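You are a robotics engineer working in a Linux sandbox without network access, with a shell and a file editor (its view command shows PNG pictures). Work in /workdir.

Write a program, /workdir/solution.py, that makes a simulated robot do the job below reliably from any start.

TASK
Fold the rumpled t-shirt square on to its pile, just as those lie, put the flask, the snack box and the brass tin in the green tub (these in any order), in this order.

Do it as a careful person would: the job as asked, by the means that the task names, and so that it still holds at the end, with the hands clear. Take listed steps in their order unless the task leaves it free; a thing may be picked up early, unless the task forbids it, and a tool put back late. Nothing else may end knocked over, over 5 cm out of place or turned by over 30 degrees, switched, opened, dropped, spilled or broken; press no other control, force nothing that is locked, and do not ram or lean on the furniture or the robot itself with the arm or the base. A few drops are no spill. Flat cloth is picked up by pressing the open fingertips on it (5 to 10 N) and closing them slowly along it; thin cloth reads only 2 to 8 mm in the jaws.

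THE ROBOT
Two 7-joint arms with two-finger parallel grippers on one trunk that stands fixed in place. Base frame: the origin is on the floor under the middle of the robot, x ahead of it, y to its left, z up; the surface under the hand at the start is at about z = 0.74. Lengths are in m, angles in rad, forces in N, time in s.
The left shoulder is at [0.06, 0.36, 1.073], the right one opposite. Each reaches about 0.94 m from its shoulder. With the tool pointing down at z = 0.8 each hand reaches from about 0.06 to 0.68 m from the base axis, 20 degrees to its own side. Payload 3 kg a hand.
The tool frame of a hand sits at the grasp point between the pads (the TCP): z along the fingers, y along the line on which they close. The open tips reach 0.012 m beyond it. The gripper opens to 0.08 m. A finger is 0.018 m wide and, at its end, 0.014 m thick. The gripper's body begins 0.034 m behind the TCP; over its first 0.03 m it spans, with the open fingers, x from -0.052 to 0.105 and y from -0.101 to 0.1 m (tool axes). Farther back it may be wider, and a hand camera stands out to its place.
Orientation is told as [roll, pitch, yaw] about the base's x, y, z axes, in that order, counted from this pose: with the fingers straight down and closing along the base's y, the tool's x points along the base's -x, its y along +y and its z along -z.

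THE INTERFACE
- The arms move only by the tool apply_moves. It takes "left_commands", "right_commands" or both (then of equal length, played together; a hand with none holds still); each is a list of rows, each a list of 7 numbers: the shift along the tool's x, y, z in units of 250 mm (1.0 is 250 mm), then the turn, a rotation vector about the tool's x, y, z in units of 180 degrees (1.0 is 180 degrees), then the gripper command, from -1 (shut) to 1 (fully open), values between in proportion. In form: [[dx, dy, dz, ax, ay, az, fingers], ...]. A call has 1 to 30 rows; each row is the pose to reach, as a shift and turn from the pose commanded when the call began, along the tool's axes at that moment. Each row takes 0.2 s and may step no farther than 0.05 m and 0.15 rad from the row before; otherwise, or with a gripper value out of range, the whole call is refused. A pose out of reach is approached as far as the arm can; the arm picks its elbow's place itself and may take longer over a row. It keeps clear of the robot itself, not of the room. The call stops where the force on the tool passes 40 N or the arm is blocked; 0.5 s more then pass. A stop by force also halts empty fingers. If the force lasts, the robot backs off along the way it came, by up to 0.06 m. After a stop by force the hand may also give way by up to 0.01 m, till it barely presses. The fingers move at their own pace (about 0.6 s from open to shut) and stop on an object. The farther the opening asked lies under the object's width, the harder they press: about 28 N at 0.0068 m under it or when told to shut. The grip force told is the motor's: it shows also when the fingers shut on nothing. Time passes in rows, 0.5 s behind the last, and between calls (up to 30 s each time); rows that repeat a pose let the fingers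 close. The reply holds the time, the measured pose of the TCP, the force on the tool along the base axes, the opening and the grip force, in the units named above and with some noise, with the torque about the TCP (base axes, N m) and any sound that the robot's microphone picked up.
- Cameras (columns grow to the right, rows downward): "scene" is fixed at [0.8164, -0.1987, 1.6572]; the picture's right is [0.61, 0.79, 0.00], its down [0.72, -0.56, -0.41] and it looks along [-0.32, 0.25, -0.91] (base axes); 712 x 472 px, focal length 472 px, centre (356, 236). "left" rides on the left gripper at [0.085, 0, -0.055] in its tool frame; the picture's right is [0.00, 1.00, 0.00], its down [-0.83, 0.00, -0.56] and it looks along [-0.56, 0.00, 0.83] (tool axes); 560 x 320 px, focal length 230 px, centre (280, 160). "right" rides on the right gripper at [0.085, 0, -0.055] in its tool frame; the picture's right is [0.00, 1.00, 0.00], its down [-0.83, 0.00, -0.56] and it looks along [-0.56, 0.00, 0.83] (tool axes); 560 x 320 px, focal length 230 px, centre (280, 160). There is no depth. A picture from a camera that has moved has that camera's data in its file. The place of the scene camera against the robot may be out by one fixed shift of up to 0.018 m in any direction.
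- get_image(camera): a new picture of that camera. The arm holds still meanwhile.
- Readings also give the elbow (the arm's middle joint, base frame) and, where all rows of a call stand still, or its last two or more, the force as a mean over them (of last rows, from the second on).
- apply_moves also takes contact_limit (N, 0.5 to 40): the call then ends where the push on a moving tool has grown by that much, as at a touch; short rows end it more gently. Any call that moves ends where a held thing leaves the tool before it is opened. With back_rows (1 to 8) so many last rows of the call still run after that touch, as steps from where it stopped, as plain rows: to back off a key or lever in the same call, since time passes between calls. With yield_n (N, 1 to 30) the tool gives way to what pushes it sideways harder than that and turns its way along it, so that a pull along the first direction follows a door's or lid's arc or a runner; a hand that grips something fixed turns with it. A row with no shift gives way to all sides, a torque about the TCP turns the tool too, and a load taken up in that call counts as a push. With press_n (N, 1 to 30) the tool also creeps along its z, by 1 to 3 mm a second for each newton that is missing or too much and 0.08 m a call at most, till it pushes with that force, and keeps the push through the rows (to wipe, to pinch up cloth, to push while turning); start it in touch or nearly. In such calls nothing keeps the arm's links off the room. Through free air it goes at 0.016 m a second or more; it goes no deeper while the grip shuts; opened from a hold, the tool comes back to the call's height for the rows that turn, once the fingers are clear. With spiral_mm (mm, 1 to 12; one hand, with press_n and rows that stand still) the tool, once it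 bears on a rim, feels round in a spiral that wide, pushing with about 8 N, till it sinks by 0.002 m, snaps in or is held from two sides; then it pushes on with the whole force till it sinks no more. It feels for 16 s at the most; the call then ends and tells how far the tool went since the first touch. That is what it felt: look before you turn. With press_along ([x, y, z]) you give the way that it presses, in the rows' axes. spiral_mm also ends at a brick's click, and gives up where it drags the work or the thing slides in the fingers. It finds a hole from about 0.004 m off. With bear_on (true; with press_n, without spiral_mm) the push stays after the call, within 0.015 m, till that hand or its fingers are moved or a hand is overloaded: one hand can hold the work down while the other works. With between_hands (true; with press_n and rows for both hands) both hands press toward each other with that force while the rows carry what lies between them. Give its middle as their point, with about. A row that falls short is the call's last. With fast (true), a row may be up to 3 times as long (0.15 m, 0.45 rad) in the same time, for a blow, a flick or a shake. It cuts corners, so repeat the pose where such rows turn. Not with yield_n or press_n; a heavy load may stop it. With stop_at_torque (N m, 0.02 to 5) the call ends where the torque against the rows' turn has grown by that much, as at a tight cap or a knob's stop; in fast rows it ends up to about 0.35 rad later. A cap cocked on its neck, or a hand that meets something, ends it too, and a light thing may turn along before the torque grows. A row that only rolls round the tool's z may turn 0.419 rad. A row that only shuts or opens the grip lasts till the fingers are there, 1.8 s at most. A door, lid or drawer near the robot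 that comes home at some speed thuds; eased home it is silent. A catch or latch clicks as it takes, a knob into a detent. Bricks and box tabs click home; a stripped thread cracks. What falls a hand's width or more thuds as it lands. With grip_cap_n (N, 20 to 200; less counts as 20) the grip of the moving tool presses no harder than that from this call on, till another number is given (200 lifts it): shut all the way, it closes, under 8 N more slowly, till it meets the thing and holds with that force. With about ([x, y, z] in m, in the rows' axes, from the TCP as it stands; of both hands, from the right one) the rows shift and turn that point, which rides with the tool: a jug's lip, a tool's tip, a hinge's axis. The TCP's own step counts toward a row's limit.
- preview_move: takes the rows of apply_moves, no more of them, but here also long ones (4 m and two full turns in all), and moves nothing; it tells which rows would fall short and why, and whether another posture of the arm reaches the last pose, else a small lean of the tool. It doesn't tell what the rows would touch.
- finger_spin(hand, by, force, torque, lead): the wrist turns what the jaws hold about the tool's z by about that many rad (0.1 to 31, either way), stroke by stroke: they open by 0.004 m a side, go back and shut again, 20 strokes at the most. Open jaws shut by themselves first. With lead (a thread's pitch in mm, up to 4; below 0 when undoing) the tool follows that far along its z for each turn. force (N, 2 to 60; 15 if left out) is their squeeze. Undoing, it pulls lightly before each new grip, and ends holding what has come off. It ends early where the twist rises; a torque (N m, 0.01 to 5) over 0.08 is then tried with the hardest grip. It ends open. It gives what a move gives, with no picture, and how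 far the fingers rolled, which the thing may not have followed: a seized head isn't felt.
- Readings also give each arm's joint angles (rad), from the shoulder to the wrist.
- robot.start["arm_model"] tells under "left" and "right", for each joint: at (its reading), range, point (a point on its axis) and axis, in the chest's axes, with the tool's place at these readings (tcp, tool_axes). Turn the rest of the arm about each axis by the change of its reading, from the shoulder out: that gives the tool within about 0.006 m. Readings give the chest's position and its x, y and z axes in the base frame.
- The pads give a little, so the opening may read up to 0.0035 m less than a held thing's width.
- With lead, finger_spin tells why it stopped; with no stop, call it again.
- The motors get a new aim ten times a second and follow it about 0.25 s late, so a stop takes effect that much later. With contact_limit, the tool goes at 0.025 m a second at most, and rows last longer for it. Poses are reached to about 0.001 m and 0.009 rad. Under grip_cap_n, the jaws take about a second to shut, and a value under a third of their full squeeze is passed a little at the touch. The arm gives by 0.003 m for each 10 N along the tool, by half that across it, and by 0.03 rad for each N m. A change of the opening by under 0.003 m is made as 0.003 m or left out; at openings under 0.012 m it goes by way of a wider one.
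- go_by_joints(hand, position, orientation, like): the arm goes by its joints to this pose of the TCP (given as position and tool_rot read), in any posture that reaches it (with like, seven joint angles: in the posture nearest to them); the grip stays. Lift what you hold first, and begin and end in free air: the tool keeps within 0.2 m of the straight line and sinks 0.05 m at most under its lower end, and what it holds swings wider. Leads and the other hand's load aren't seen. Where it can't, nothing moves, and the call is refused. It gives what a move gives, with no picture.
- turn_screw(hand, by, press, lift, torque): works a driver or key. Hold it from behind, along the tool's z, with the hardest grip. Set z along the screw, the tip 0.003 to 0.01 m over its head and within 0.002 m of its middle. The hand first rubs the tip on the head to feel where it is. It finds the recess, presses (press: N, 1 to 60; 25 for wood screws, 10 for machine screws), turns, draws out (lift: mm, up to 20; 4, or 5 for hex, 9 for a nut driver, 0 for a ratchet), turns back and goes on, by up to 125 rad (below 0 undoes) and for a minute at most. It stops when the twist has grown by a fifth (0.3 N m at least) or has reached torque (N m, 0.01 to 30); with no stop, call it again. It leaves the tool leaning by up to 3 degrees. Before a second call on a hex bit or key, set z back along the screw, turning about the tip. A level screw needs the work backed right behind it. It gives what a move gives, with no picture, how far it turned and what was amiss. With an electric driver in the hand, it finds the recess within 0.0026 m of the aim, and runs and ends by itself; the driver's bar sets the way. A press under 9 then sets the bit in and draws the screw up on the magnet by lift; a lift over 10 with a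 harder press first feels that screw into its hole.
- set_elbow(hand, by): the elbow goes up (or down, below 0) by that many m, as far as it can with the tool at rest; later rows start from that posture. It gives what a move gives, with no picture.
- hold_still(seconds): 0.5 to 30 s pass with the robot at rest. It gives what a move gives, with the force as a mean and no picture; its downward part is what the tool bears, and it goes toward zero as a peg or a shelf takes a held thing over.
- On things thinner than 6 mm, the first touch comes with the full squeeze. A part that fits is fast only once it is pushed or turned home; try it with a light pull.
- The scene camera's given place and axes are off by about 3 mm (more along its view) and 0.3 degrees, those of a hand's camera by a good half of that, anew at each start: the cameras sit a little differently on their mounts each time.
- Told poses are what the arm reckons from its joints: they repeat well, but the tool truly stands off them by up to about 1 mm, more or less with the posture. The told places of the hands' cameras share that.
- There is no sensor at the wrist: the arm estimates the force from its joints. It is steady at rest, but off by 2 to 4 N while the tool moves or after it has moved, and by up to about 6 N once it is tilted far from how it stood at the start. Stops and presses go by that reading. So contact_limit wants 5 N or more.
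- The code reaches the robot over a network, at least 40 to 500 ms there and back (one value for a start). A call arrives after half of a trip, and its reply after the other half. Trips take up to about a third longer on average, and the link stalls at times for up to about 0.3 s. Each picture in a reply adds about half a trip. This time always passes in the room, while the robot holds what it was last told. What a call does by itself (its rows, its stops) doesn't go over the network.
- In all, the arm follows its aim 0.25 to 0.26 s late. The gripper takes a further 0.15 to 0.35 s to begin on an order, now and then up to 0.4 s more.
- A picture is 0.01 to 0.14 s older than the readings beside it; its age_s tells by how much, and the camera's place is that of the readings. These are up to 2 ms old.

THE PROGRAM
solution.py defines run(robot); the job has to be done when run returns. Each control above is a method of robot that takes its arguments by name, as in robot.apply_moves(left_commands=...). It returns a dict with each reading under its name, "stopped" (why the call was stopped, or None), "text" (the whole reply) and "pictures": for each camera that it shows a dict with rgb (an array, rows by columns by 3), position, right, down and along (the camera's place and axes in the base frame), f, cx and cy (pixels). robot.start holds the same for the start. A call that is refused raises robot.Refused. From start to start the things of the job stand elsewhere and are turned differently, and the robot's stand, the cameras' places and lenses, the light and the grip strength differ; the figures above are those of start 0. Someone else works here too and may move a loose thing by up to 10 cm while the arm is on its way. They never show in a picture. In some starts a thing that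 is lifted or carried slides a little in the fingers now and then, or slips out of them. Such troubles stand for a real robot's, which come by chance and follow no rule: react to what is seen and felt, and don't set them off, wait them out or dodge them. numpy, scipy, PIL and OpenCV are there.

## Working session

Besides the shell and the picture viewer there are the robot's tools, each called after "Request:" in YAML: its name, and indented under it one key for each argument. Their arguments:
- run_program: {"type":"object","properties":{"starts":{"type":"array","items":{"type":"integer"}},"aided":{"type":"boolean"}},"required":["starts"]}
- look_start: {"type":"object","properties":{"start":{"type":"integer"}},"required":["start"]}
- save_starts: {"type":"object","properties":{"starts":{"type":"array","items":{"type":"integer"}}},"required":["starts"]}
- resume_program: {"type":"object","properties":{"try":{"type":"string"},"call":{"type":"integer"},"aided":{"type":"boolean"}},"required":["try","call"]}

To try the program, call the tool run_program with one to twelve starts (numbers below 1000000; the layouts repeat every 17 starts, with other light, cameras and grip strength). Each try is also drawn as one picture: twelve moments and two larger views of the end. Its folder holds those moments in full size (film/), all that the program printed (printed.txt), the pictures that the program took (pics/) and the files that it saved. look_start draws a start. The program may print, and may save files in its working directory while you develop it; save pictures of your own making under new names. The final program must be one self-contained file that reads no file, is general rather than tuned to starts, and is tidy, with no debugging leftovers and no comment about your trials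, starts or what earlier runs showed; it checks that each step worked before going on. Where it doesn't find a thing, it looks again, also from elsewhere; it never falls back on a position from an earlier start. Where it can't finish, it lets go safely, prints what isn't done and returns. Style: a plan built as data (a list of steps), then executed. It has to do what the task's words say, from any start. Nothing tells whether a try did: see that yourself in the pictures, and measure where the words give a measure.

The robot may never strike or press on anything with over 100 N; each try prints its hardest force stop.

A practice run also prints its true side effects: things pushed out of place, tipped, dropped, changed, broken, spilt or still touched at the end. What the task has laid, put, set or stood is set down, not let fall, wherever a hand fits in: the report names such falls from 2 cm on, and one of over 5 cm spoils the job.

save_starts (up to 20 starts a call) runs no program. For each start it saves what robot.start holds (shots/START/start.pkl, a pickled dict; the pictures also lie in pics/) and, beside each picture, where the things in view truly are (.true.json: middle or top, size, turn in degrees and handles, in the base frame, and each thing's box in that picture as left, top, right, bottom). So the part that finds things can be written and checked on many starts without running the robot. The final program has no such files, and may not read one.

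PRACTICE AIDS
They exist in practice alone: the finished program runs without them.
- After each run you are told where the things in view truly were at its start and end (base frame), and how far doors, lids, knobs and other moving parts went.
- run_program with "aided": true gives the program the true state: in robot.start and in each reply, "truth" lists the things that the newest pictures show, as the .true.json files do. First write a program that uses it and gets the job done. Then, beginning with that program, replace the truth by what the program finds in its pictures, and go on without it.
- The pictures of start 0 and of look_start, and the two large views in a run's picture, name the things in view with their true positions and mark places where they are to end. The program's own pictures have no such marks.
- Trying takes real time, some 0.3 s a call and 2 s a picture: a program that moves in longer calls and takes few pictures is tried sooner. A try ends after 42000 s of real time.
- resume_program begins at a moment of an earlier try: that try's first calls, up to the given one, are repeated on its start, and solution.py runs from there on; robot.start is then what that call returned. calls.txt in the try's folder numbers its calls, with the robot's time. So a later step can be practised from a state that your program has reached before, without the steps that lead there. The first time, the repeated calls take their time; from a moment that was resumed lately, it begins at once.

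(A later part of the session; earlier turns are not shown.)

Request:
run_program:
  starts: [153,170,174,191,171,181,155,165,166,168,175,179]
  aided: true

```text
start 153: the program ran to its end; ended at 913 s after 370 calls; force stops 0; side effects: none; picture: runs/027_start153/film.png
truly, at the start (base frame, m): yellow t-shirt middle [0.65, -0.336, 0.766], its own corners (two of the hem, then the upper outer ends) [[0.665, -0.347, 0.741], [0.648, -0.282, 0.741], [0.637, -0.241, 0.745], [0.693, -0.424, 0.741]], the middle of its top edge [0.681, -0.225, 0.741], 24% lying open; flask middle [0.537, 0.175, 0.807], turned 142.0 degrees; school basket top [0.685, 0.001, 0.745], turned -160.0 degrees; snack box middle [0.515, 0.029, 0.758], turned 6.0 degrees; brass tin middle [0.657, 0.203, 0.762], turned 45.0 degrees; green tub middle [0.685, 0.001, 0.765], turned -160.0 degrees
truly, at the end (base frame, m): yellow t-shirt middle [0.68, -0.653, 0.796], its own corners (two of the hem, then the upper outer ends) [[0.771, -0.633, 0.783], [0.765, -0.67, 0.783], [0.704, -0.605, 0.784], [0.712, -0.672, 0.798]], the middle of its top edge [0.793, -0.645, 0.783], 27% lying open; flask middle [0.739, -0.037, 0.812], turned 141.0 degrees; school basket top [0.691, -0.002, 0.745], turned -161.0 degrees; snack box middle [0.709, 0.041, 0.763], turned -70.0 degrees; brass tin middle [0.658, -0.045, 0.767], turned 147.0 degrees

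start 170: the program ran to its end; ended at 915 s after 375 calls; force stops 0; side effects: none; picture: runs/027_start170/film.png
truly, at the start (base frame, m): yellow t-shirt middle [0.65, -0.335, 0.766], its own corners (two of the hem, then the upper outer ends) [[0.665, -0.347, 0.741], [0.648, -0.282, 0.741], [0.637, -0.241, 0.745], [0.693, -0.424, 0.741]], the middle of its top edge [0.681, -0.225, 0.741], 24% lying open; flask middle [0.537, 0.175, 0.807], turned 142.0 degrees; school basket top [0.685, 0.001, 0.745], turned -160.0 degrees; snack box middle [0.515, 0.029, 0.758], turned 6.0 degrees; brass tin middle [0.657, 0.203, 0.762], turned 45.0 degrees; green tub middle [0.685, 0.001, 0.765], turned -160.0 degrees
truly, at the end (base frame, m): yellow t-shirt middle [0.681, -0.652, 0.795], its own corners (two of the hem, then the upper outer ends) [[0.766, -0.635, 0.783], [0.762, -0.66, 0.783], [0.702, -0.599, 0.782], [0.709, -0.673, 0.795]], the middle of its top edge [0.797, -0.647, 0.783], 28% lying open; flask middle [0.738, -0.031, 0.812], turned 140.0 degrees; school basket top [0.688, 0.004, 0.745], turned -160.0 degrees; snack box middle [0.703, 0.043, 0.763], turned 110.0 degrees; brass tin middle [0.657, -0.039, 0.767], turned -70.0 degrees; folded yellow t-shirt middle [0.689, -0.651, 0.771], turned -90.0 degrees

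start 174: the program ran to its end; ended at 1423 s after 537 calls; force stops 0; side effects: none; picture: runs/027_start174/film.png
truly, at the start (base frame, m): yellow t-shirt middle [0.66, -0.171, 0.766], its own corners (two of the hem, then the upper outer ends) [[0.675, -0.182, 0.741], [0.66, -0.117, 0.741], [0.65, -0.076, 0.745], [0.7, -0.261, 0.741]], the middle of its top edge [0.695, -0.061, 0.741], 24% lying open; flask middle [0.504, 0.239, 0.807], turned -168.0 degrees; school basket top [0.721, 0.122, 0.745], turned 68.0 degrees; snack box middle [0.529, -0.001, 0.758], turned -23.0 degrees; brass tin middle [0.896, 0.083, 0.762], turned 16.0 degrees; green tub middle [0.721, 0.122, 0.765], turned 68.0 degrees
truly, at the end (base frame, m): yellow t-shirt middle [0.68, -0.551, 0.794], its own corners (two of the hem, then the upper outer ends) [[0.771, -0.534, 0.783], [0.765, -0.576, 0.783], [0.693, -0.517, 0.783], [0.686, -0.566, 0.799]], the middle of its top edge [0.8, -0.543, 0.783], 28% lying open; flask middle [0.777, 0.132, 0.812], turned -168.0 degrees; school basket top [0.715, 0.122, 0.745], turned 68.0 degrees; snack box middle [0.695, 0.158, 0.763], turned -22.0 degrees; brass tin middle [0.729, 0.072, 0.767], turned 147.0 degrees; folded yellow t-shirt middle [0.691, -0.548, 0.771], turned -90.0 degrees; folded yellow t-shirt middle [0.692, -0.551, 0.75], turned -92.0 degrees; green tub middle [0.715, 0.122, 0.765], turned 68.0 degrees

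start 191: the program ran to its end; ended at 1060 s after 399 calls; force stops 0; side effects: none; picture: runs/027_start191/film.png
truly, at the start (base frame, m): yellow t-shirt middle [0.66, -0.171, 0.766], its own corners (two of the hem, then the upper outer ends) [[0.675, -0.182, 0.741], [0.66, -0.117, 0.741], [0.65, -0.076, 0.745], [0.7, -0.261, 0.741]], the middle of its top edge [0.695, -0.061, 0.741], 24% lying open; flask middle [0.504, 0.239, 0.807], turned -168.0 degrees; school basket top [0.721, 0.122, 0.745], turned 68.0 degrees; snack box middle [0.529, -0.001, 0.758], turned -23.0 degrees; brass tin middle [0.896, 0.083, 0.762], turned 16.0 degrees; folded yellow t-shirt middle [0.691, -0.555, 0.771], turned -89.0 degrees; folded yellow t-shirt middle [0.69, -0.564, 0.75], turned -91.0 degrees; green tub middle [0.721, 0.122, 0.765], turned 68.0 degrees
truly, at the end (base frame, m): yellow t-shirt middle [0.68, -0.555, 0.795], its own corners (two of the hem, then the upper outer ends) [[0.778, -0.534, 0.783], [0.749, -0.564, 0.785], [0.694, -0.51, 0.782], [0.707, -0.593, 0.795]], the middle of its top edge [0.801, -0.555, 0.791], 28% lying open; flask middle [0.778, 0.134, 0.812], turned -175.0 degrees; school basket top [0.719, 0.12, 0.745], turned 68.0 degrees; snack box middle [0.7, 0.161, 0.763], turned -22.0 degrees; brass tin middle [0.733, 0.074, 0.767], turned 124.0 degrees; folded yellow t-shirt middle [0.69, -0.551, 0.771], turned -90.0 degrees; folded yellow t-shirt middle [0.691, -0.554, 0.75], turned -92.0 degrees; green tub middle [0.719, 0.12, 0.765], turned 68.0 degrees

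start 171: the program ran to its end; ended at 921 s after 385 calls; force stops 0; side effects: none; picture: runs/027_start171/film.png
truly, at the start (base frame, m): yellow t-shirt middle [0.707, -0.273, 0.766], its own corners (two of the hem, then the upper outer ends) [[0.725, -0.279, 0.741], [0.688, -0.223, 0.741], [0.665, -0.188, 0.745], [0.776, -0.343, 0.741]], the middle of its top edge [0.701, -0.158, 0.741], 24% lying open; flask middle [0.471, 0.152, 0.807], turned -46.0 degrees; school basket top [0.67, 0.167, 0.745], turned 174.0 degrees; snack box middle [0.59, -0.054, 0.758], turned 79.0 degrees; brass tin middle [0.853, 0.014, 0.762], turned -51.0 degrees; green tub middle [0.67, 0.167, 0.765], turned 174.0 degrees; folded yellow t-shirt middle [0.641, -0.605, 0.771], turned -89.0 degrees; folded yellow t-shirt middle [0.64, -0.614, 0.75], turned -91.0 degrees
truly, at the end (base frame, m): yellow t-shirt middle [0.631, -0.602, 0.797], its own corners (two of the hem, then the upper outer ends) [[0.713, -0.577, 0.783], [0.723, -0.606, 0.784], [0.652, -0.559, 0.782], [0.652, -0.624, 0.799]], the middle of its top edge [0.747, -0.609, 0.785], 27% lying open; flask middle [0.65, 0.224, 0.812], turned 14.0 degrees; school basket top [0.674, 0.169, 0.745], turned 173.0 degrees; snack box middle [0.651, 0.139, 0.763], turned 83.0 degrees; brass tin middle [0.72, 0.196, 0.767], turned -48.0 degrees; folded yellow t-shirt middle [0.636, -0.601, 0.771], turned -91.0 degrees; folded yellow t-shirt middle [0.638, -0.604, 0.75], turned -92.0 degrees

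start 181: the program ran to its end; ended at 917 s after 395 calls; force stops 0; side effects: none; picture: runs/027_start181/film.png
truly, at the start (base frame, m): yellow t-shirt middle [0.653, -0.319, 0.766], its own corners (two of the hem, then the upper outer ends) [[0.672, -0.319, 0.741], [0.621, -0.276, 0.741], [0.589, -0.249, 0.745], [0.739, -0.367, 0.741]], the middle of its top edge [0.616, -0.21, 0.741], 24% lying open; flask middle [0.412, -0.135, 0.807], turned 118.0 degrees; school basket top [0.604, 0.049, 0.745], turned -84.0 degrees; snack box middle [0.416, -0.008, 0.758], turned 171.0 degrees; brass tin middle [0.834, -0.154, 0.762], turned -19.0 degrees; green tub middle [0.604, 0.049, 0.765], turned -84.0 degrees; folded yellow t-shirt middle [0.591, -0.705, 0.771], turned -89.0 degrees; folded yellow t-shirt middle [0.59, -0.713, 0.75], turned -91.0 degrees
truly, at the end (base frame, m): yellow t-shirt middle [0.578, -0.703, 0.796], its own corners (two of the hem, then the upper outer ends) [[0.657, -0.703, 0.783], [0.672, -0.731, 0.783], [0.595, -0.664, 0.783], [0.607, -0.729, 0.798]], the middle of its top edge [0.691, -0.697, 0.784], 27% lying open; flask middle [0.655, 0.089, 0.812], turned 125.0 degrees; school basket top [0.606, 0.047, 0.745], turned -84.0 degrees; snack box middle [0.573, 0.071, 0.763], turned -174.0 degrees; brass tin middle [0.643, 0.009, 0.767], turned -27.0 degrees; green tub middle [0.606, 0.047, 0.765], turned -84.0 degrees

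start 155: the program ran to its end; ended at 1489 s after 620 calls; force stops 0; side effects: none; picture: runs/027_start155/film.png
truly, at the start (base frame, m): yellow t-shirt middle [0.476, -0.342, 0.766], its own corners (two of the hem, then the upper outer ends) [[0.493, -0.35, 0.741], [0.464, -0.29, 0.741], [0.445, -0.252, 0.745], [0.535, -0.421, 0.741]], the middle of its top edge [0.486, -0.227, 0.741], 24% lying open; flask middle [0.313, 0.033, 0.807], turned -108.0 degrees; school basket top [0.509, -0.042, 0.745], turned 68.0 degrees; snack box middle [0.309, -0.107, 0.758], turned 75.0 degrees; brass tin middle [0.814, -0.009, 0.762], turned 2.0 degrees; folded yellow t-shirt middle [0.491, -0.655, 0.771], turned -89.0 degrees; folded yellow t-shirt middle [0.49, -0.663, 0.75], turned -91.0 degrees; green tub middle [0.509, -0.042, 0.765], turned 68.0 degrees
truly, at the end (base frame, m): yellow t-shirt middle [0.479, -0.647, 0.796], its own corners (two of the hem, then the upper outer ends) [[0.539, -0.606, 0.795], [0.564, -0.638, 0.783], [0.507, -0.594, 0.783], [0.49, -0.681, 0.797]], the middle of its top edge [0.589, -0.643, 0.799], 26% lying open; flask middle [0.568, -0.028, 0.812], turned -141.0 degrees; school basket top [0.51, -0.044, 0.745], turned 68.0 degrees; snack box middle [0.486, -0.011, 0.763], turned 158.0 degrees; brass tin middle [0.521, -0.092, 0.767], turned -93.0 degrees; green tub middle [0.51, -0.044, 0.765], turned 68.0 degrees; folded yellow t-shirt middle [0.48, -0.65, 0.771], turned -89.0 degrees; folded yellow t-shirt middle [0.482, -0.653, 0.75], turned -91.0 degrees

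start 165: the program ran to its end; ended at 1589 s after 671 calls; force stops 0; side effects: none; picture: runs/027_start165/film.png
truly, at the start (base frame, m): yellow t-shirt middle [0.482, -0.397, 0.766], its own corners (two of the hem, then the upper outer ends) [[0.498, -0.408, 0.741], [0.478, -0.344, 0.741], [0.465, -0.304, 0.745], [0.53, -0.484, 0.741]], the middle of its top edge [0.509, -0.285, 0.741], 24% lying open; flask middle [0.326, -0.249, 0.807], turned 26.0 degrees; school basket top [0.435, 0.178, 0.745], turned 36.0 degrees; snack box middle [0.544, -0.064, 0.758], turned 108.0 degrees; brass tin middle [0.364, -0.154, 0.762], turned 177.0 degrees; green tub middle [0.435, 0.178, 0.765], turned 36.0 degrees
truly, at the end (base frame, m): yellow t-shirt middle [0.56, 0.124, 0.75], its own corners (two of the hem, then the upper outer ends) [[0.692, 0.084, 0.742], [0.429, 0.054, 0.741], [0.381, 0.122, 0.741], [0.743, 0.105, 0.742]], the middle of its top edge [0.59, 0.031, 0.76], 46% lying open; flask middle [0.839, -0.405, 0.812], turned 81.0 degrees; school basket top [0.794, -0.442, 0.745], turned 90.0 degrees; snack box middle [0.761, -0.411, 0.763], turned 0.0 degrees; green tub middle [0.794, -0.442, 0.765], turned 90.0 degrees; folded yellow t-shirt middle [0.493, -0.694, 0.771], turned -89.0 degrees
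Not done: fold the shirt on to the pile (time limit)
Not done: put the tub back (the shirt lies where the tub stood)

start 166: the program ran to its end; ended at 1234 s after 468 calls; force stops 0; side effects: none; picture: runs/027_start166/film.png
truly, at the start (base frame, m): yellow t-shirt middle [0.545, -0.273, 0.766], its own corners (two of the hem, then the upper outer ends) [[0.559, -0.285, 0.741], [0.548, -0.219, 0.741], [0.541, -0.178, 0.745], [0.58, -0.365, 0.741]], the middle of its top edge [0.586, -0.165, 0.741], 24% lying open; flask middle [0.521, -0.096, 0.807], turned -171.0 degrees; school basket top [0.504, 0.211, 0.745], turned -28.0 degrees; snack box middle [0.35, -0.061, 0.758], turned 126.0 degrees; brass tin middle [0.695, 0.068, 0.762], turned -139.0 degrees; green tub middle [0.504, 0.211, 0.765], turned -28.0 degrees; folded yellow t-shirt middle [0.491, -0.605, 0.771], turned -89.0 degrees; folded yellow t-shirt middle [0.49, -0.613, 0.75], turned -91.0 degrees
truly, at the end (base frame, m): yellow t-shirt middle [0.477, -0.598, 0.796], its own corners (two of the hem, then the upper outer ends) [[0.563, -0.581, 0.783], [0.563, -0.599, 0.783], [0.513, -0.547, 0.783], [0.485, -0.618, 0.79]], the middle of its top edge [0.587, -0.591, 0.788], 25% lying open; flask middle [0.506, 0.271, 0.812], turned -154.0 degrees; school basket top [0.508, 0.209, 0.745], turned -28.0 degrees; snack box middle [0.473, 0.194, 0.763], turned 62.0 degrees; brass tin middle [0.558, 0.22, 0.767], turned -139.0 degrees; green tub middle [0.508, 0.209, 0.765], turned -28.0 degrees; folded yellow t-shirt middle [0.48, -0.6, 0.771], turned -89.0 degrees; folded yellow t-shirt middle [0.482, -0.602, 0.75], turned -92.0 degrees

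start 168: the program ran to its end; ended at 1737 s after 721 calls; force stops 0; side effects: none; picture: runs/027_start168/film.png
truly, at the start (base frame, m): yellow t-shirt middle [0.472, -0.487, 0.766], its own corners (two of the hem, then the upper outer ends) [[0.49, -0.492, 0.741], [0.453, -0.437, 0.741], [0.429, -0.402, 0.745], [0.542, -0.557, 0.741]], the middle of its top edge [0.466, -0.372, 0.741], 24% lying open; flask middle [0.409, 0.043, 0.807], turned 23.0 degrees; school basket top [0.643, -0.147, 0.745], turned -67.0 degrees; snack box middle [0.319, -0.224, 0.758], turned -173.0 degrees; brass tin middle [0.758, 0.016, 0.762], turned 85.0 degrees; green tub middle [0.643, -0.147, 0.765], turned -67.0 degrees; folded yellow t-shirt middle [0.491, -0.755, 0.771], turned -89.0 degrees; folded yellow t-shirt middle [0.49, -0.763, 0.75], turned -91.0 degrees
truly, at the end (base frame, m): yellow t-shirt middle [0.481, -0.768, 0.791], its own corners (two of the hem, then the upper outer ends) [[0.564, -0.739, 0.783], [0.565, -0.834, 0.783], [0.518, -0.793, 0.787], [0.518, -0.815, 0.795]], the middle of its top edge [0.592, -0.745, 0.783], 31% lying open; flask middle [0.679, -0.097, 0.812], turned 24.0 degrees; school basket top [0.647, -0.149, 0.745], turned -67.0 degrees; snack box middle [0.608, -0.14, 0.763], turned 24.0 degrees; brass tin middle [0.692, -0.174, 0.767], turned 68.0 degrees; green tub middle [0.647, -0.149, 0.765], turned -67.0 degrees
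Not done: fold the shirt on to the pile (time limit)

start 175: the program ran to its end; ended at 1727 s after 766 calls; force stops 1, the hardest at 45 N; side effects: none; picture: runs/027_start175/film.png
truly, at the start (base frame, m): yellow t-shirt middle [0.497, -0.245, 0.766], its own corners (two of the hem, then the upper outer ends) [[0.515, -0.251, 0.741], [0.479, -0.194, 0.741], [0.456, -0.159, 0.745], [0.565, -0.317, 0.741]], the middle of its top edge [0.493, -0.13, 0.741], 24% lying open; flask middle [0.333, 0.144, 0.807], turned 19.0 degrees; school basket top [0.487, 0.232, 0.745], turned 4.0 degrees; snack box middle [0.389, -0.044, 0.758], turned -123.0 degrees; brass tin middle [0.733, -0.047, 0.762], turned -88.0 degrees; green tub middle [0.487, 0.232, 0.765], turned 4.0 degrees; folded yellow t-shirt middle [0.491, -0.555, 0.771], turned -89.0 degrees; folded yellow t-shirt middle [0.49, -0.563, 0.75], turned -91.0 degrees
truly, at the end (base frame, m): yellow t-shirt middle [0.414, 0.12, 0.756], its own corners (two of the hem, then the upper outer ends) [[0.397, -0.052, 0.748], [0.387, -0.003, 0.747], [0.513, 0.259, 0.748], [0.317, 0.13, 0.761]], the middle of its top edge [0.38, 0.245, 0.742], 34% lying open; flask middle [0.835, -0.402, 0.812], turned 18.0 degrees; school basket top [0.784, -0.437, 0.745], turned 90.0 degrees; snack box middle [0.752, -0.411, 0.763], turned -180.0 degrees; brass tin middle [0.308, 0.223, 0.762], turned -73.0 degrees; folded yellow t-shirt middle [0.486, -0.549, 0.771], turned -90.0 degrees; folded yellow t-shirt middle [0.487, -0.553, 0.75], turned -92.0 degrees; green tub middle [0.784, -0.437, 0.765], turned 90.0 degrees
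Not done: fold the shirt on to the pile (time limit)
Not done: put the tub back (the shirt lies where the tub stood)
Not done: put the brass tin in the tub (the brass tin is not to be seen)

start 179: the program ran to its end; ended at 1268 s after 495 calls; force stops 0; side effects: none; picture: runs/027_start179/film.png
truly, at the start (base frame, m): yellow t-shirt middle [0.547, -0.424, 0.766], its own corners (two of the hem, then the upper outer ends) [[0.564, -0.432, 0.741], [0.535, -0.371, 0.741], [0.516, -0.334, 0.745], [0.607, -0.503, 0.741]], the middle of its top edge [0.556, -0.309, 0.741], 24% lying open; flask middle [0.546, -0.174, 0.807], turned -6.0 degrees; school basket top [0.416, 0.075, 0.745], turned 171.0 degrees; snack box middle [0.347, -0.253, 0.758], turned 57.0 degrees; brass tin middle [0.644, -0.095, 0.762], turned 102.0 degrees; green tub middle [0.416, 0.075, 0.765], turned 171.0 degrees; folded yellow t-shirt middle [0.491, -0.755, 0.771], turned -89.0 degrees; folded yellow t-shirt middle [0.49, -0.763, 0.75], turned -91.0 degrees
truly, at the end (base frame, m): flask middle [0.391, 0.127, 0.812], turned -10.0 degrees; school basket top [0.415, 0.073, 0.745], turned 171.0 degrees; snack box middle [0.388, 0.045, 0.763], turned 81.0 degrees; brass tin middle [0.461, 0.097, 0.767], turned 103.0 degrees
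```

```bash
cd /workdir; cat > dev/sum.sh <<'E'
#!/bin/bash
for d in /workdir/runs/$1*; do echo "=== ${d##*start} $(tail -1 $d/log.txt | cut -c1-20)"; grep -E "^## TROUBLE|^## CRASH|REFUSED|left the tool|would meet|blocked|limit at|# (spread_by|double|catch|pinch False|lay False|pleats)|take_off_pile$|no time" $d/log.txt | cut -c1-120 | sed -E 's/^[0-9]+ t=([0-9]+)[^ ]* /t\1 /; s/F-?[0-9].*!!//; s/  # //; s/spread_by_//; s/ True//; s/ +\[.stopped in row/ row/' | tr '\n' ';' ; echo; done
E
chmod +x dev/sum.sh; dev/sum.sh 027; C=6 python3 dev/fv.py 027_start153 027_start170 027_start174 027_start191 027_start171 027_start181 027_start155 027_start166 027_start168 027_start179 027_start165 027_start175 > /dev/null
```

```text
=== 153 370 t=913.0/8178 go_
catch;hem;double;pleats 0.049 0.11 ;pleats 0.043 0.075 ;
=== 155 620 t=1488.7/14170 g
catch;hem;double;pleats 0.040 0.11 FORCED;catch;sleeves False;catch;hem;hem;double;hem;hem;double;pleats 0.050 0.11 ;pleats 0.044 0.075 ;
=== 165 670 t=1588.7/15894 g
catch;sleeves;hem;double;pleats 0.050 0.11 ;## TROUBLE the shirt sticks out over the pile;## STEP take_off_pile;287 PIC p048 right look_down<look_over<take_off_pile;289 PIC p049 right look_down<look_over<take_off_pile;291 PIC p050 right look_down<look_over<take_off_pile;293 PIC p051 right look_down<look_over<take_off_pile;297 PIC p052 left look_down<look_over<take_off_pile;299 PIC p053 left look_down<look_over<take_off_pile;301 PIC p054 left look_down<look_over<take_off_pile;303 PIC p055 left look_down<look_over<take_off_pile;catch;sleeves False;catch;hem;double;pleats 0.212 0.11 ;catch;sleeves;hem;hem;double;599 REFUSED go_by_joints ['take_posture', 'enter', 'begin', '_logged_begin'] it found no way there; nothing moved;## TROUBLE the left arm could not take up its posture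;## STEP take_off_pile;## no time for retry;## TROUBLE the shirt lies where the tub stood;
=== 166 468 t=1233.7/10842 g
t75 carry<bring 30 |r 0.526 -0.108 0.948  ['heard: thud', 'stopped in row 9 (right hand):;catch;hem;double;pleats 0.036 0.11 FORCED;catch;hem;double;pleats 0.040 0.11 ;pleats 0.079 0.075 ;
=== 168 721 t=1737.2/18595 g
catch;hem;double;pleats 0.035 0.11 ;pleats 0.078 0.075 FORCED;## TROUBLE the shirt is not smooth;## STEP take_off_pile;255 PIC p043 right look_down<look_over<take_off_pile;257 PIC p044 right look_down<look_over<take_off_pile;259 PIC p045 right look_down<look_over<take_off_pile;261 PIC p046 right look_down<look_over<take_off_pile;265 PIC p047 left look_down<look_over<take_off_pile;267 PIC p048 left look_down<look_over<take_off_pile;269 PIC p049 left look_down<look_over<take_off_pile;271 PIC p050 left look_down<look_over<take_off_pile;catch False;sleeves False;catch False;sleeves False;catch;sleeves;hem;double;pleats 0.034 0.11 ;## TROUBLE the shirt sticks out over the pile;## STEP take_off_pile;## no time for retry;
=== 170 375 t=914.5/8036 go_
catch;hem;double;pleats 0.038 0.11 ;pleats 0.067 0.075 ;
=== 171 385 t=920.8/7852 go_
catch;hem;double;pleats 0.119 0.11 ;pleats 0.059 0.075 ;
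=== 174 537 t=1423.2/12778 g
t335 carry<bring 30 |r 0.572 0.047 0.864 row 4 (right hand): the held thi;catch;sleeves False;catch False;sleeves False;catch;sleeves;hem;double;pleats 0.046 0.11 ;pleats 0.059 0.075 ;
=== 175 766 t=1727.2/19026 g
catch;sleeves;hem;double;pleats 0.038 0.11 ;pleats 0.083 0.075 FORCED;## TROUBLE the shirt is not smooth;## STEP take_off_pile;290 PIC p048 right look_down<look_over<take_off_pile;292 PIC p049 right look_down<look_over<take_off_pile;294 PIC p050 right look_down<look_over<take_off_pile;296 PIC p051 right look_down<look_over<take_off_pile;300 PIC p052 left look_down<look_over<take_off_pile;302 PIC p053 left look_down<look_over<take_off_pile;304 PIC p054 left look_down<look_over<take_off_pile;306 PIC p055 left look_down<look_over<take_off_pile;catch False;sleeves False;catch;sleeves False;catch;sleeves;catch;sleeves False;catch;hem;t1327 pinch<g 1 |r 0.566 -0.013 0.753 row 1 (right hand): the force on th;sleeves False;catch;## TROUBLE time limit;## STEP take_off_pile;## no time for retry;## TROUBLE the shirt lies where the tub stood;t1499 carry<bring 30 |r 0.331 0.219 0.860 row 4 (right hand): the held t;## TROUBLE the brass tin is not to be seen;
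=== 179 495 t=1268.3/11989 g
catch;hem;double;pleats 0.035 0.11 FORCED;hem;catch;hem;hem;double;pleats 0.045 0.11 ;pleats 0.076 0.075 ;
=== 181 395 t=916.7/8454 go_
catch;sleeves;hem;double;pleats 0.033 0.11 ;pleats 0.068 0.075 ;
=== 191 399 t=1059.5/8233 go
t80 carry<bring 15 |l 0.506 0.271 0.874 row 5 (left hand): the held thing;catch;hem;double;pleats 0.062 0.11 ;pleats 0.058 0.075 ;
```

View /workdir/view/a.png

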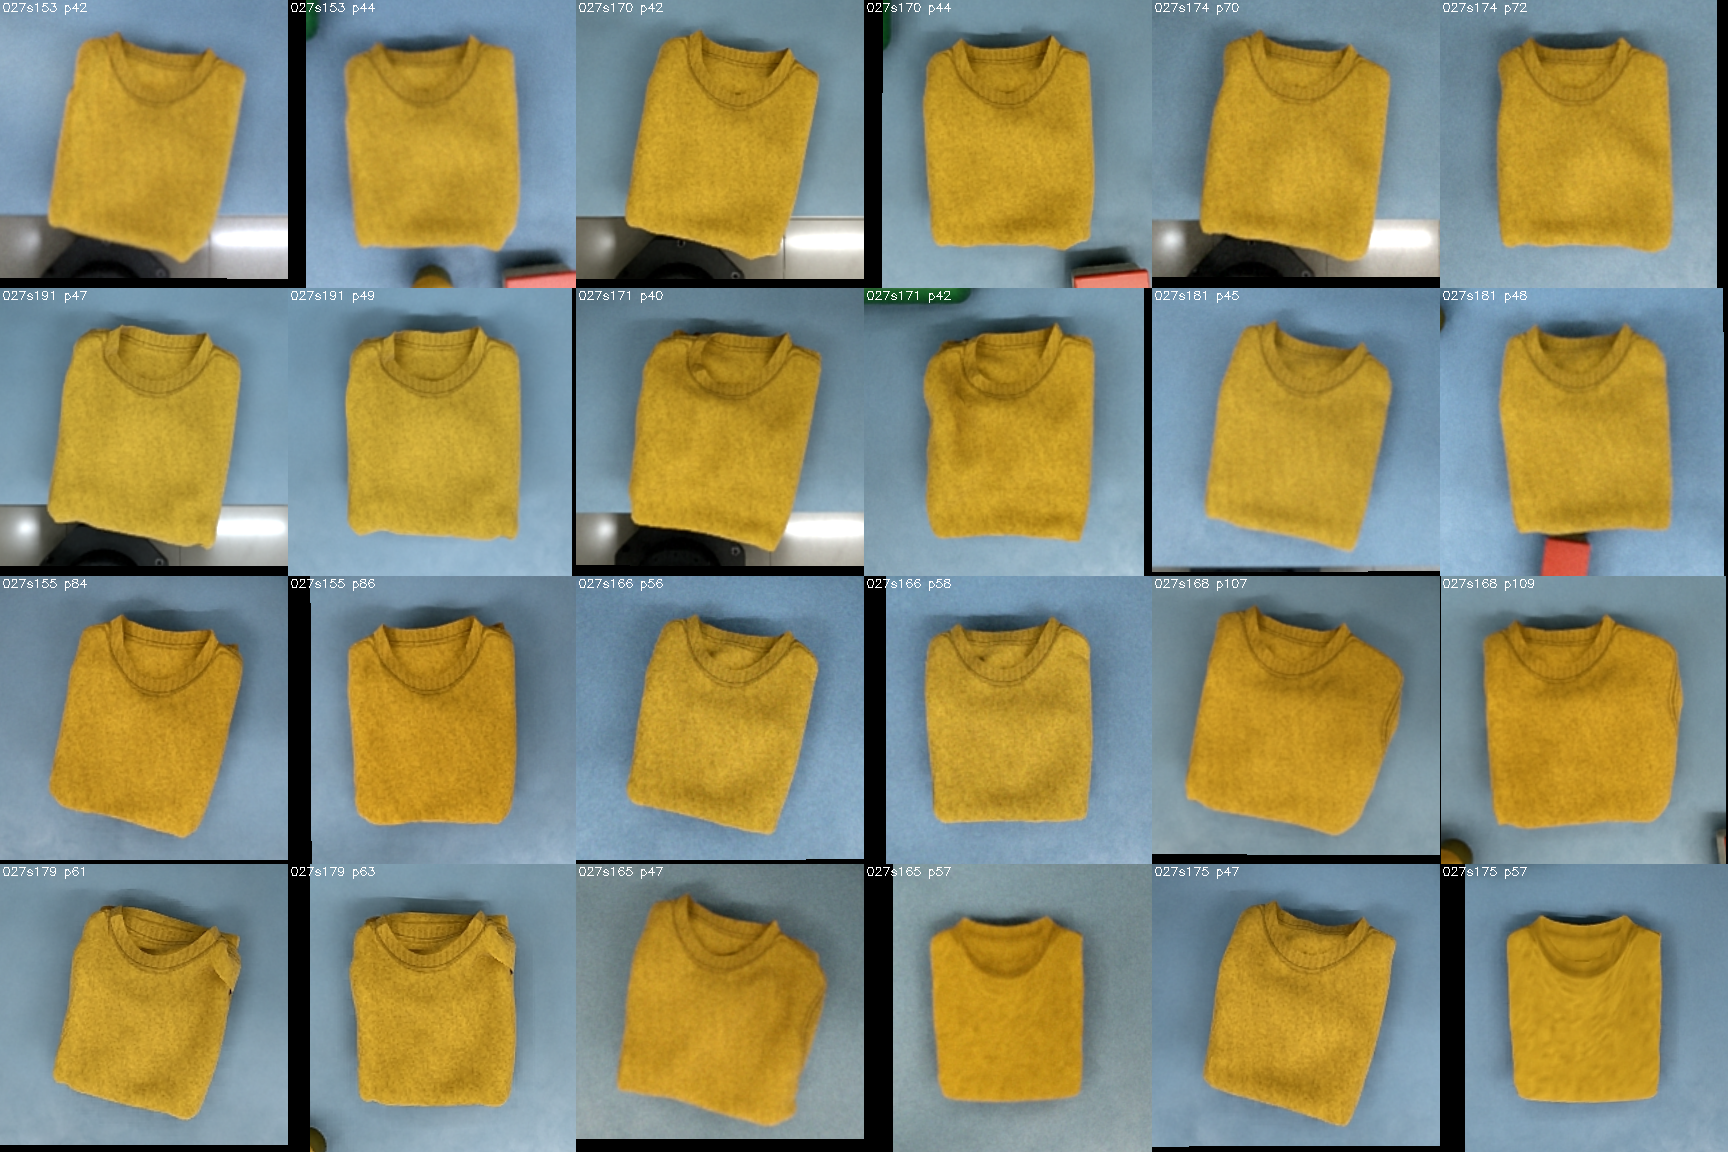

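```bash
cd /workdir; ls; wc -l src/*; ls runs 2>/dev/null | tail -5; cat build.sh
```

```text
__pycache__
build.sh
dev
pics
runs
shots
solution.py
src
start0
view
  443 src/1_arms.py
  165 src/2_sight.py
  217 src/3_shirt.py
  383 src/4_things.py
  417 src/5_cloth.py
   54 src/6_plan.py
 1679 total
027_start174
027_start175
027_start179
027_start181
027_start191
#!/bin/bash
# build.sh final | build.sh exp.py
cd /workdir; rm -rf /tmp/var; mkdir -p /tmp/var; chmod 777 /tmp/var
cat src/[0-9]*.py > dev/sol.py
if [ "$1" = final ]; then cp dev/sol.py solution.py; else cat dev/sol.py dev/hook.py "$1" > solution.py; fi
python3 -m py_compile solution.py
```

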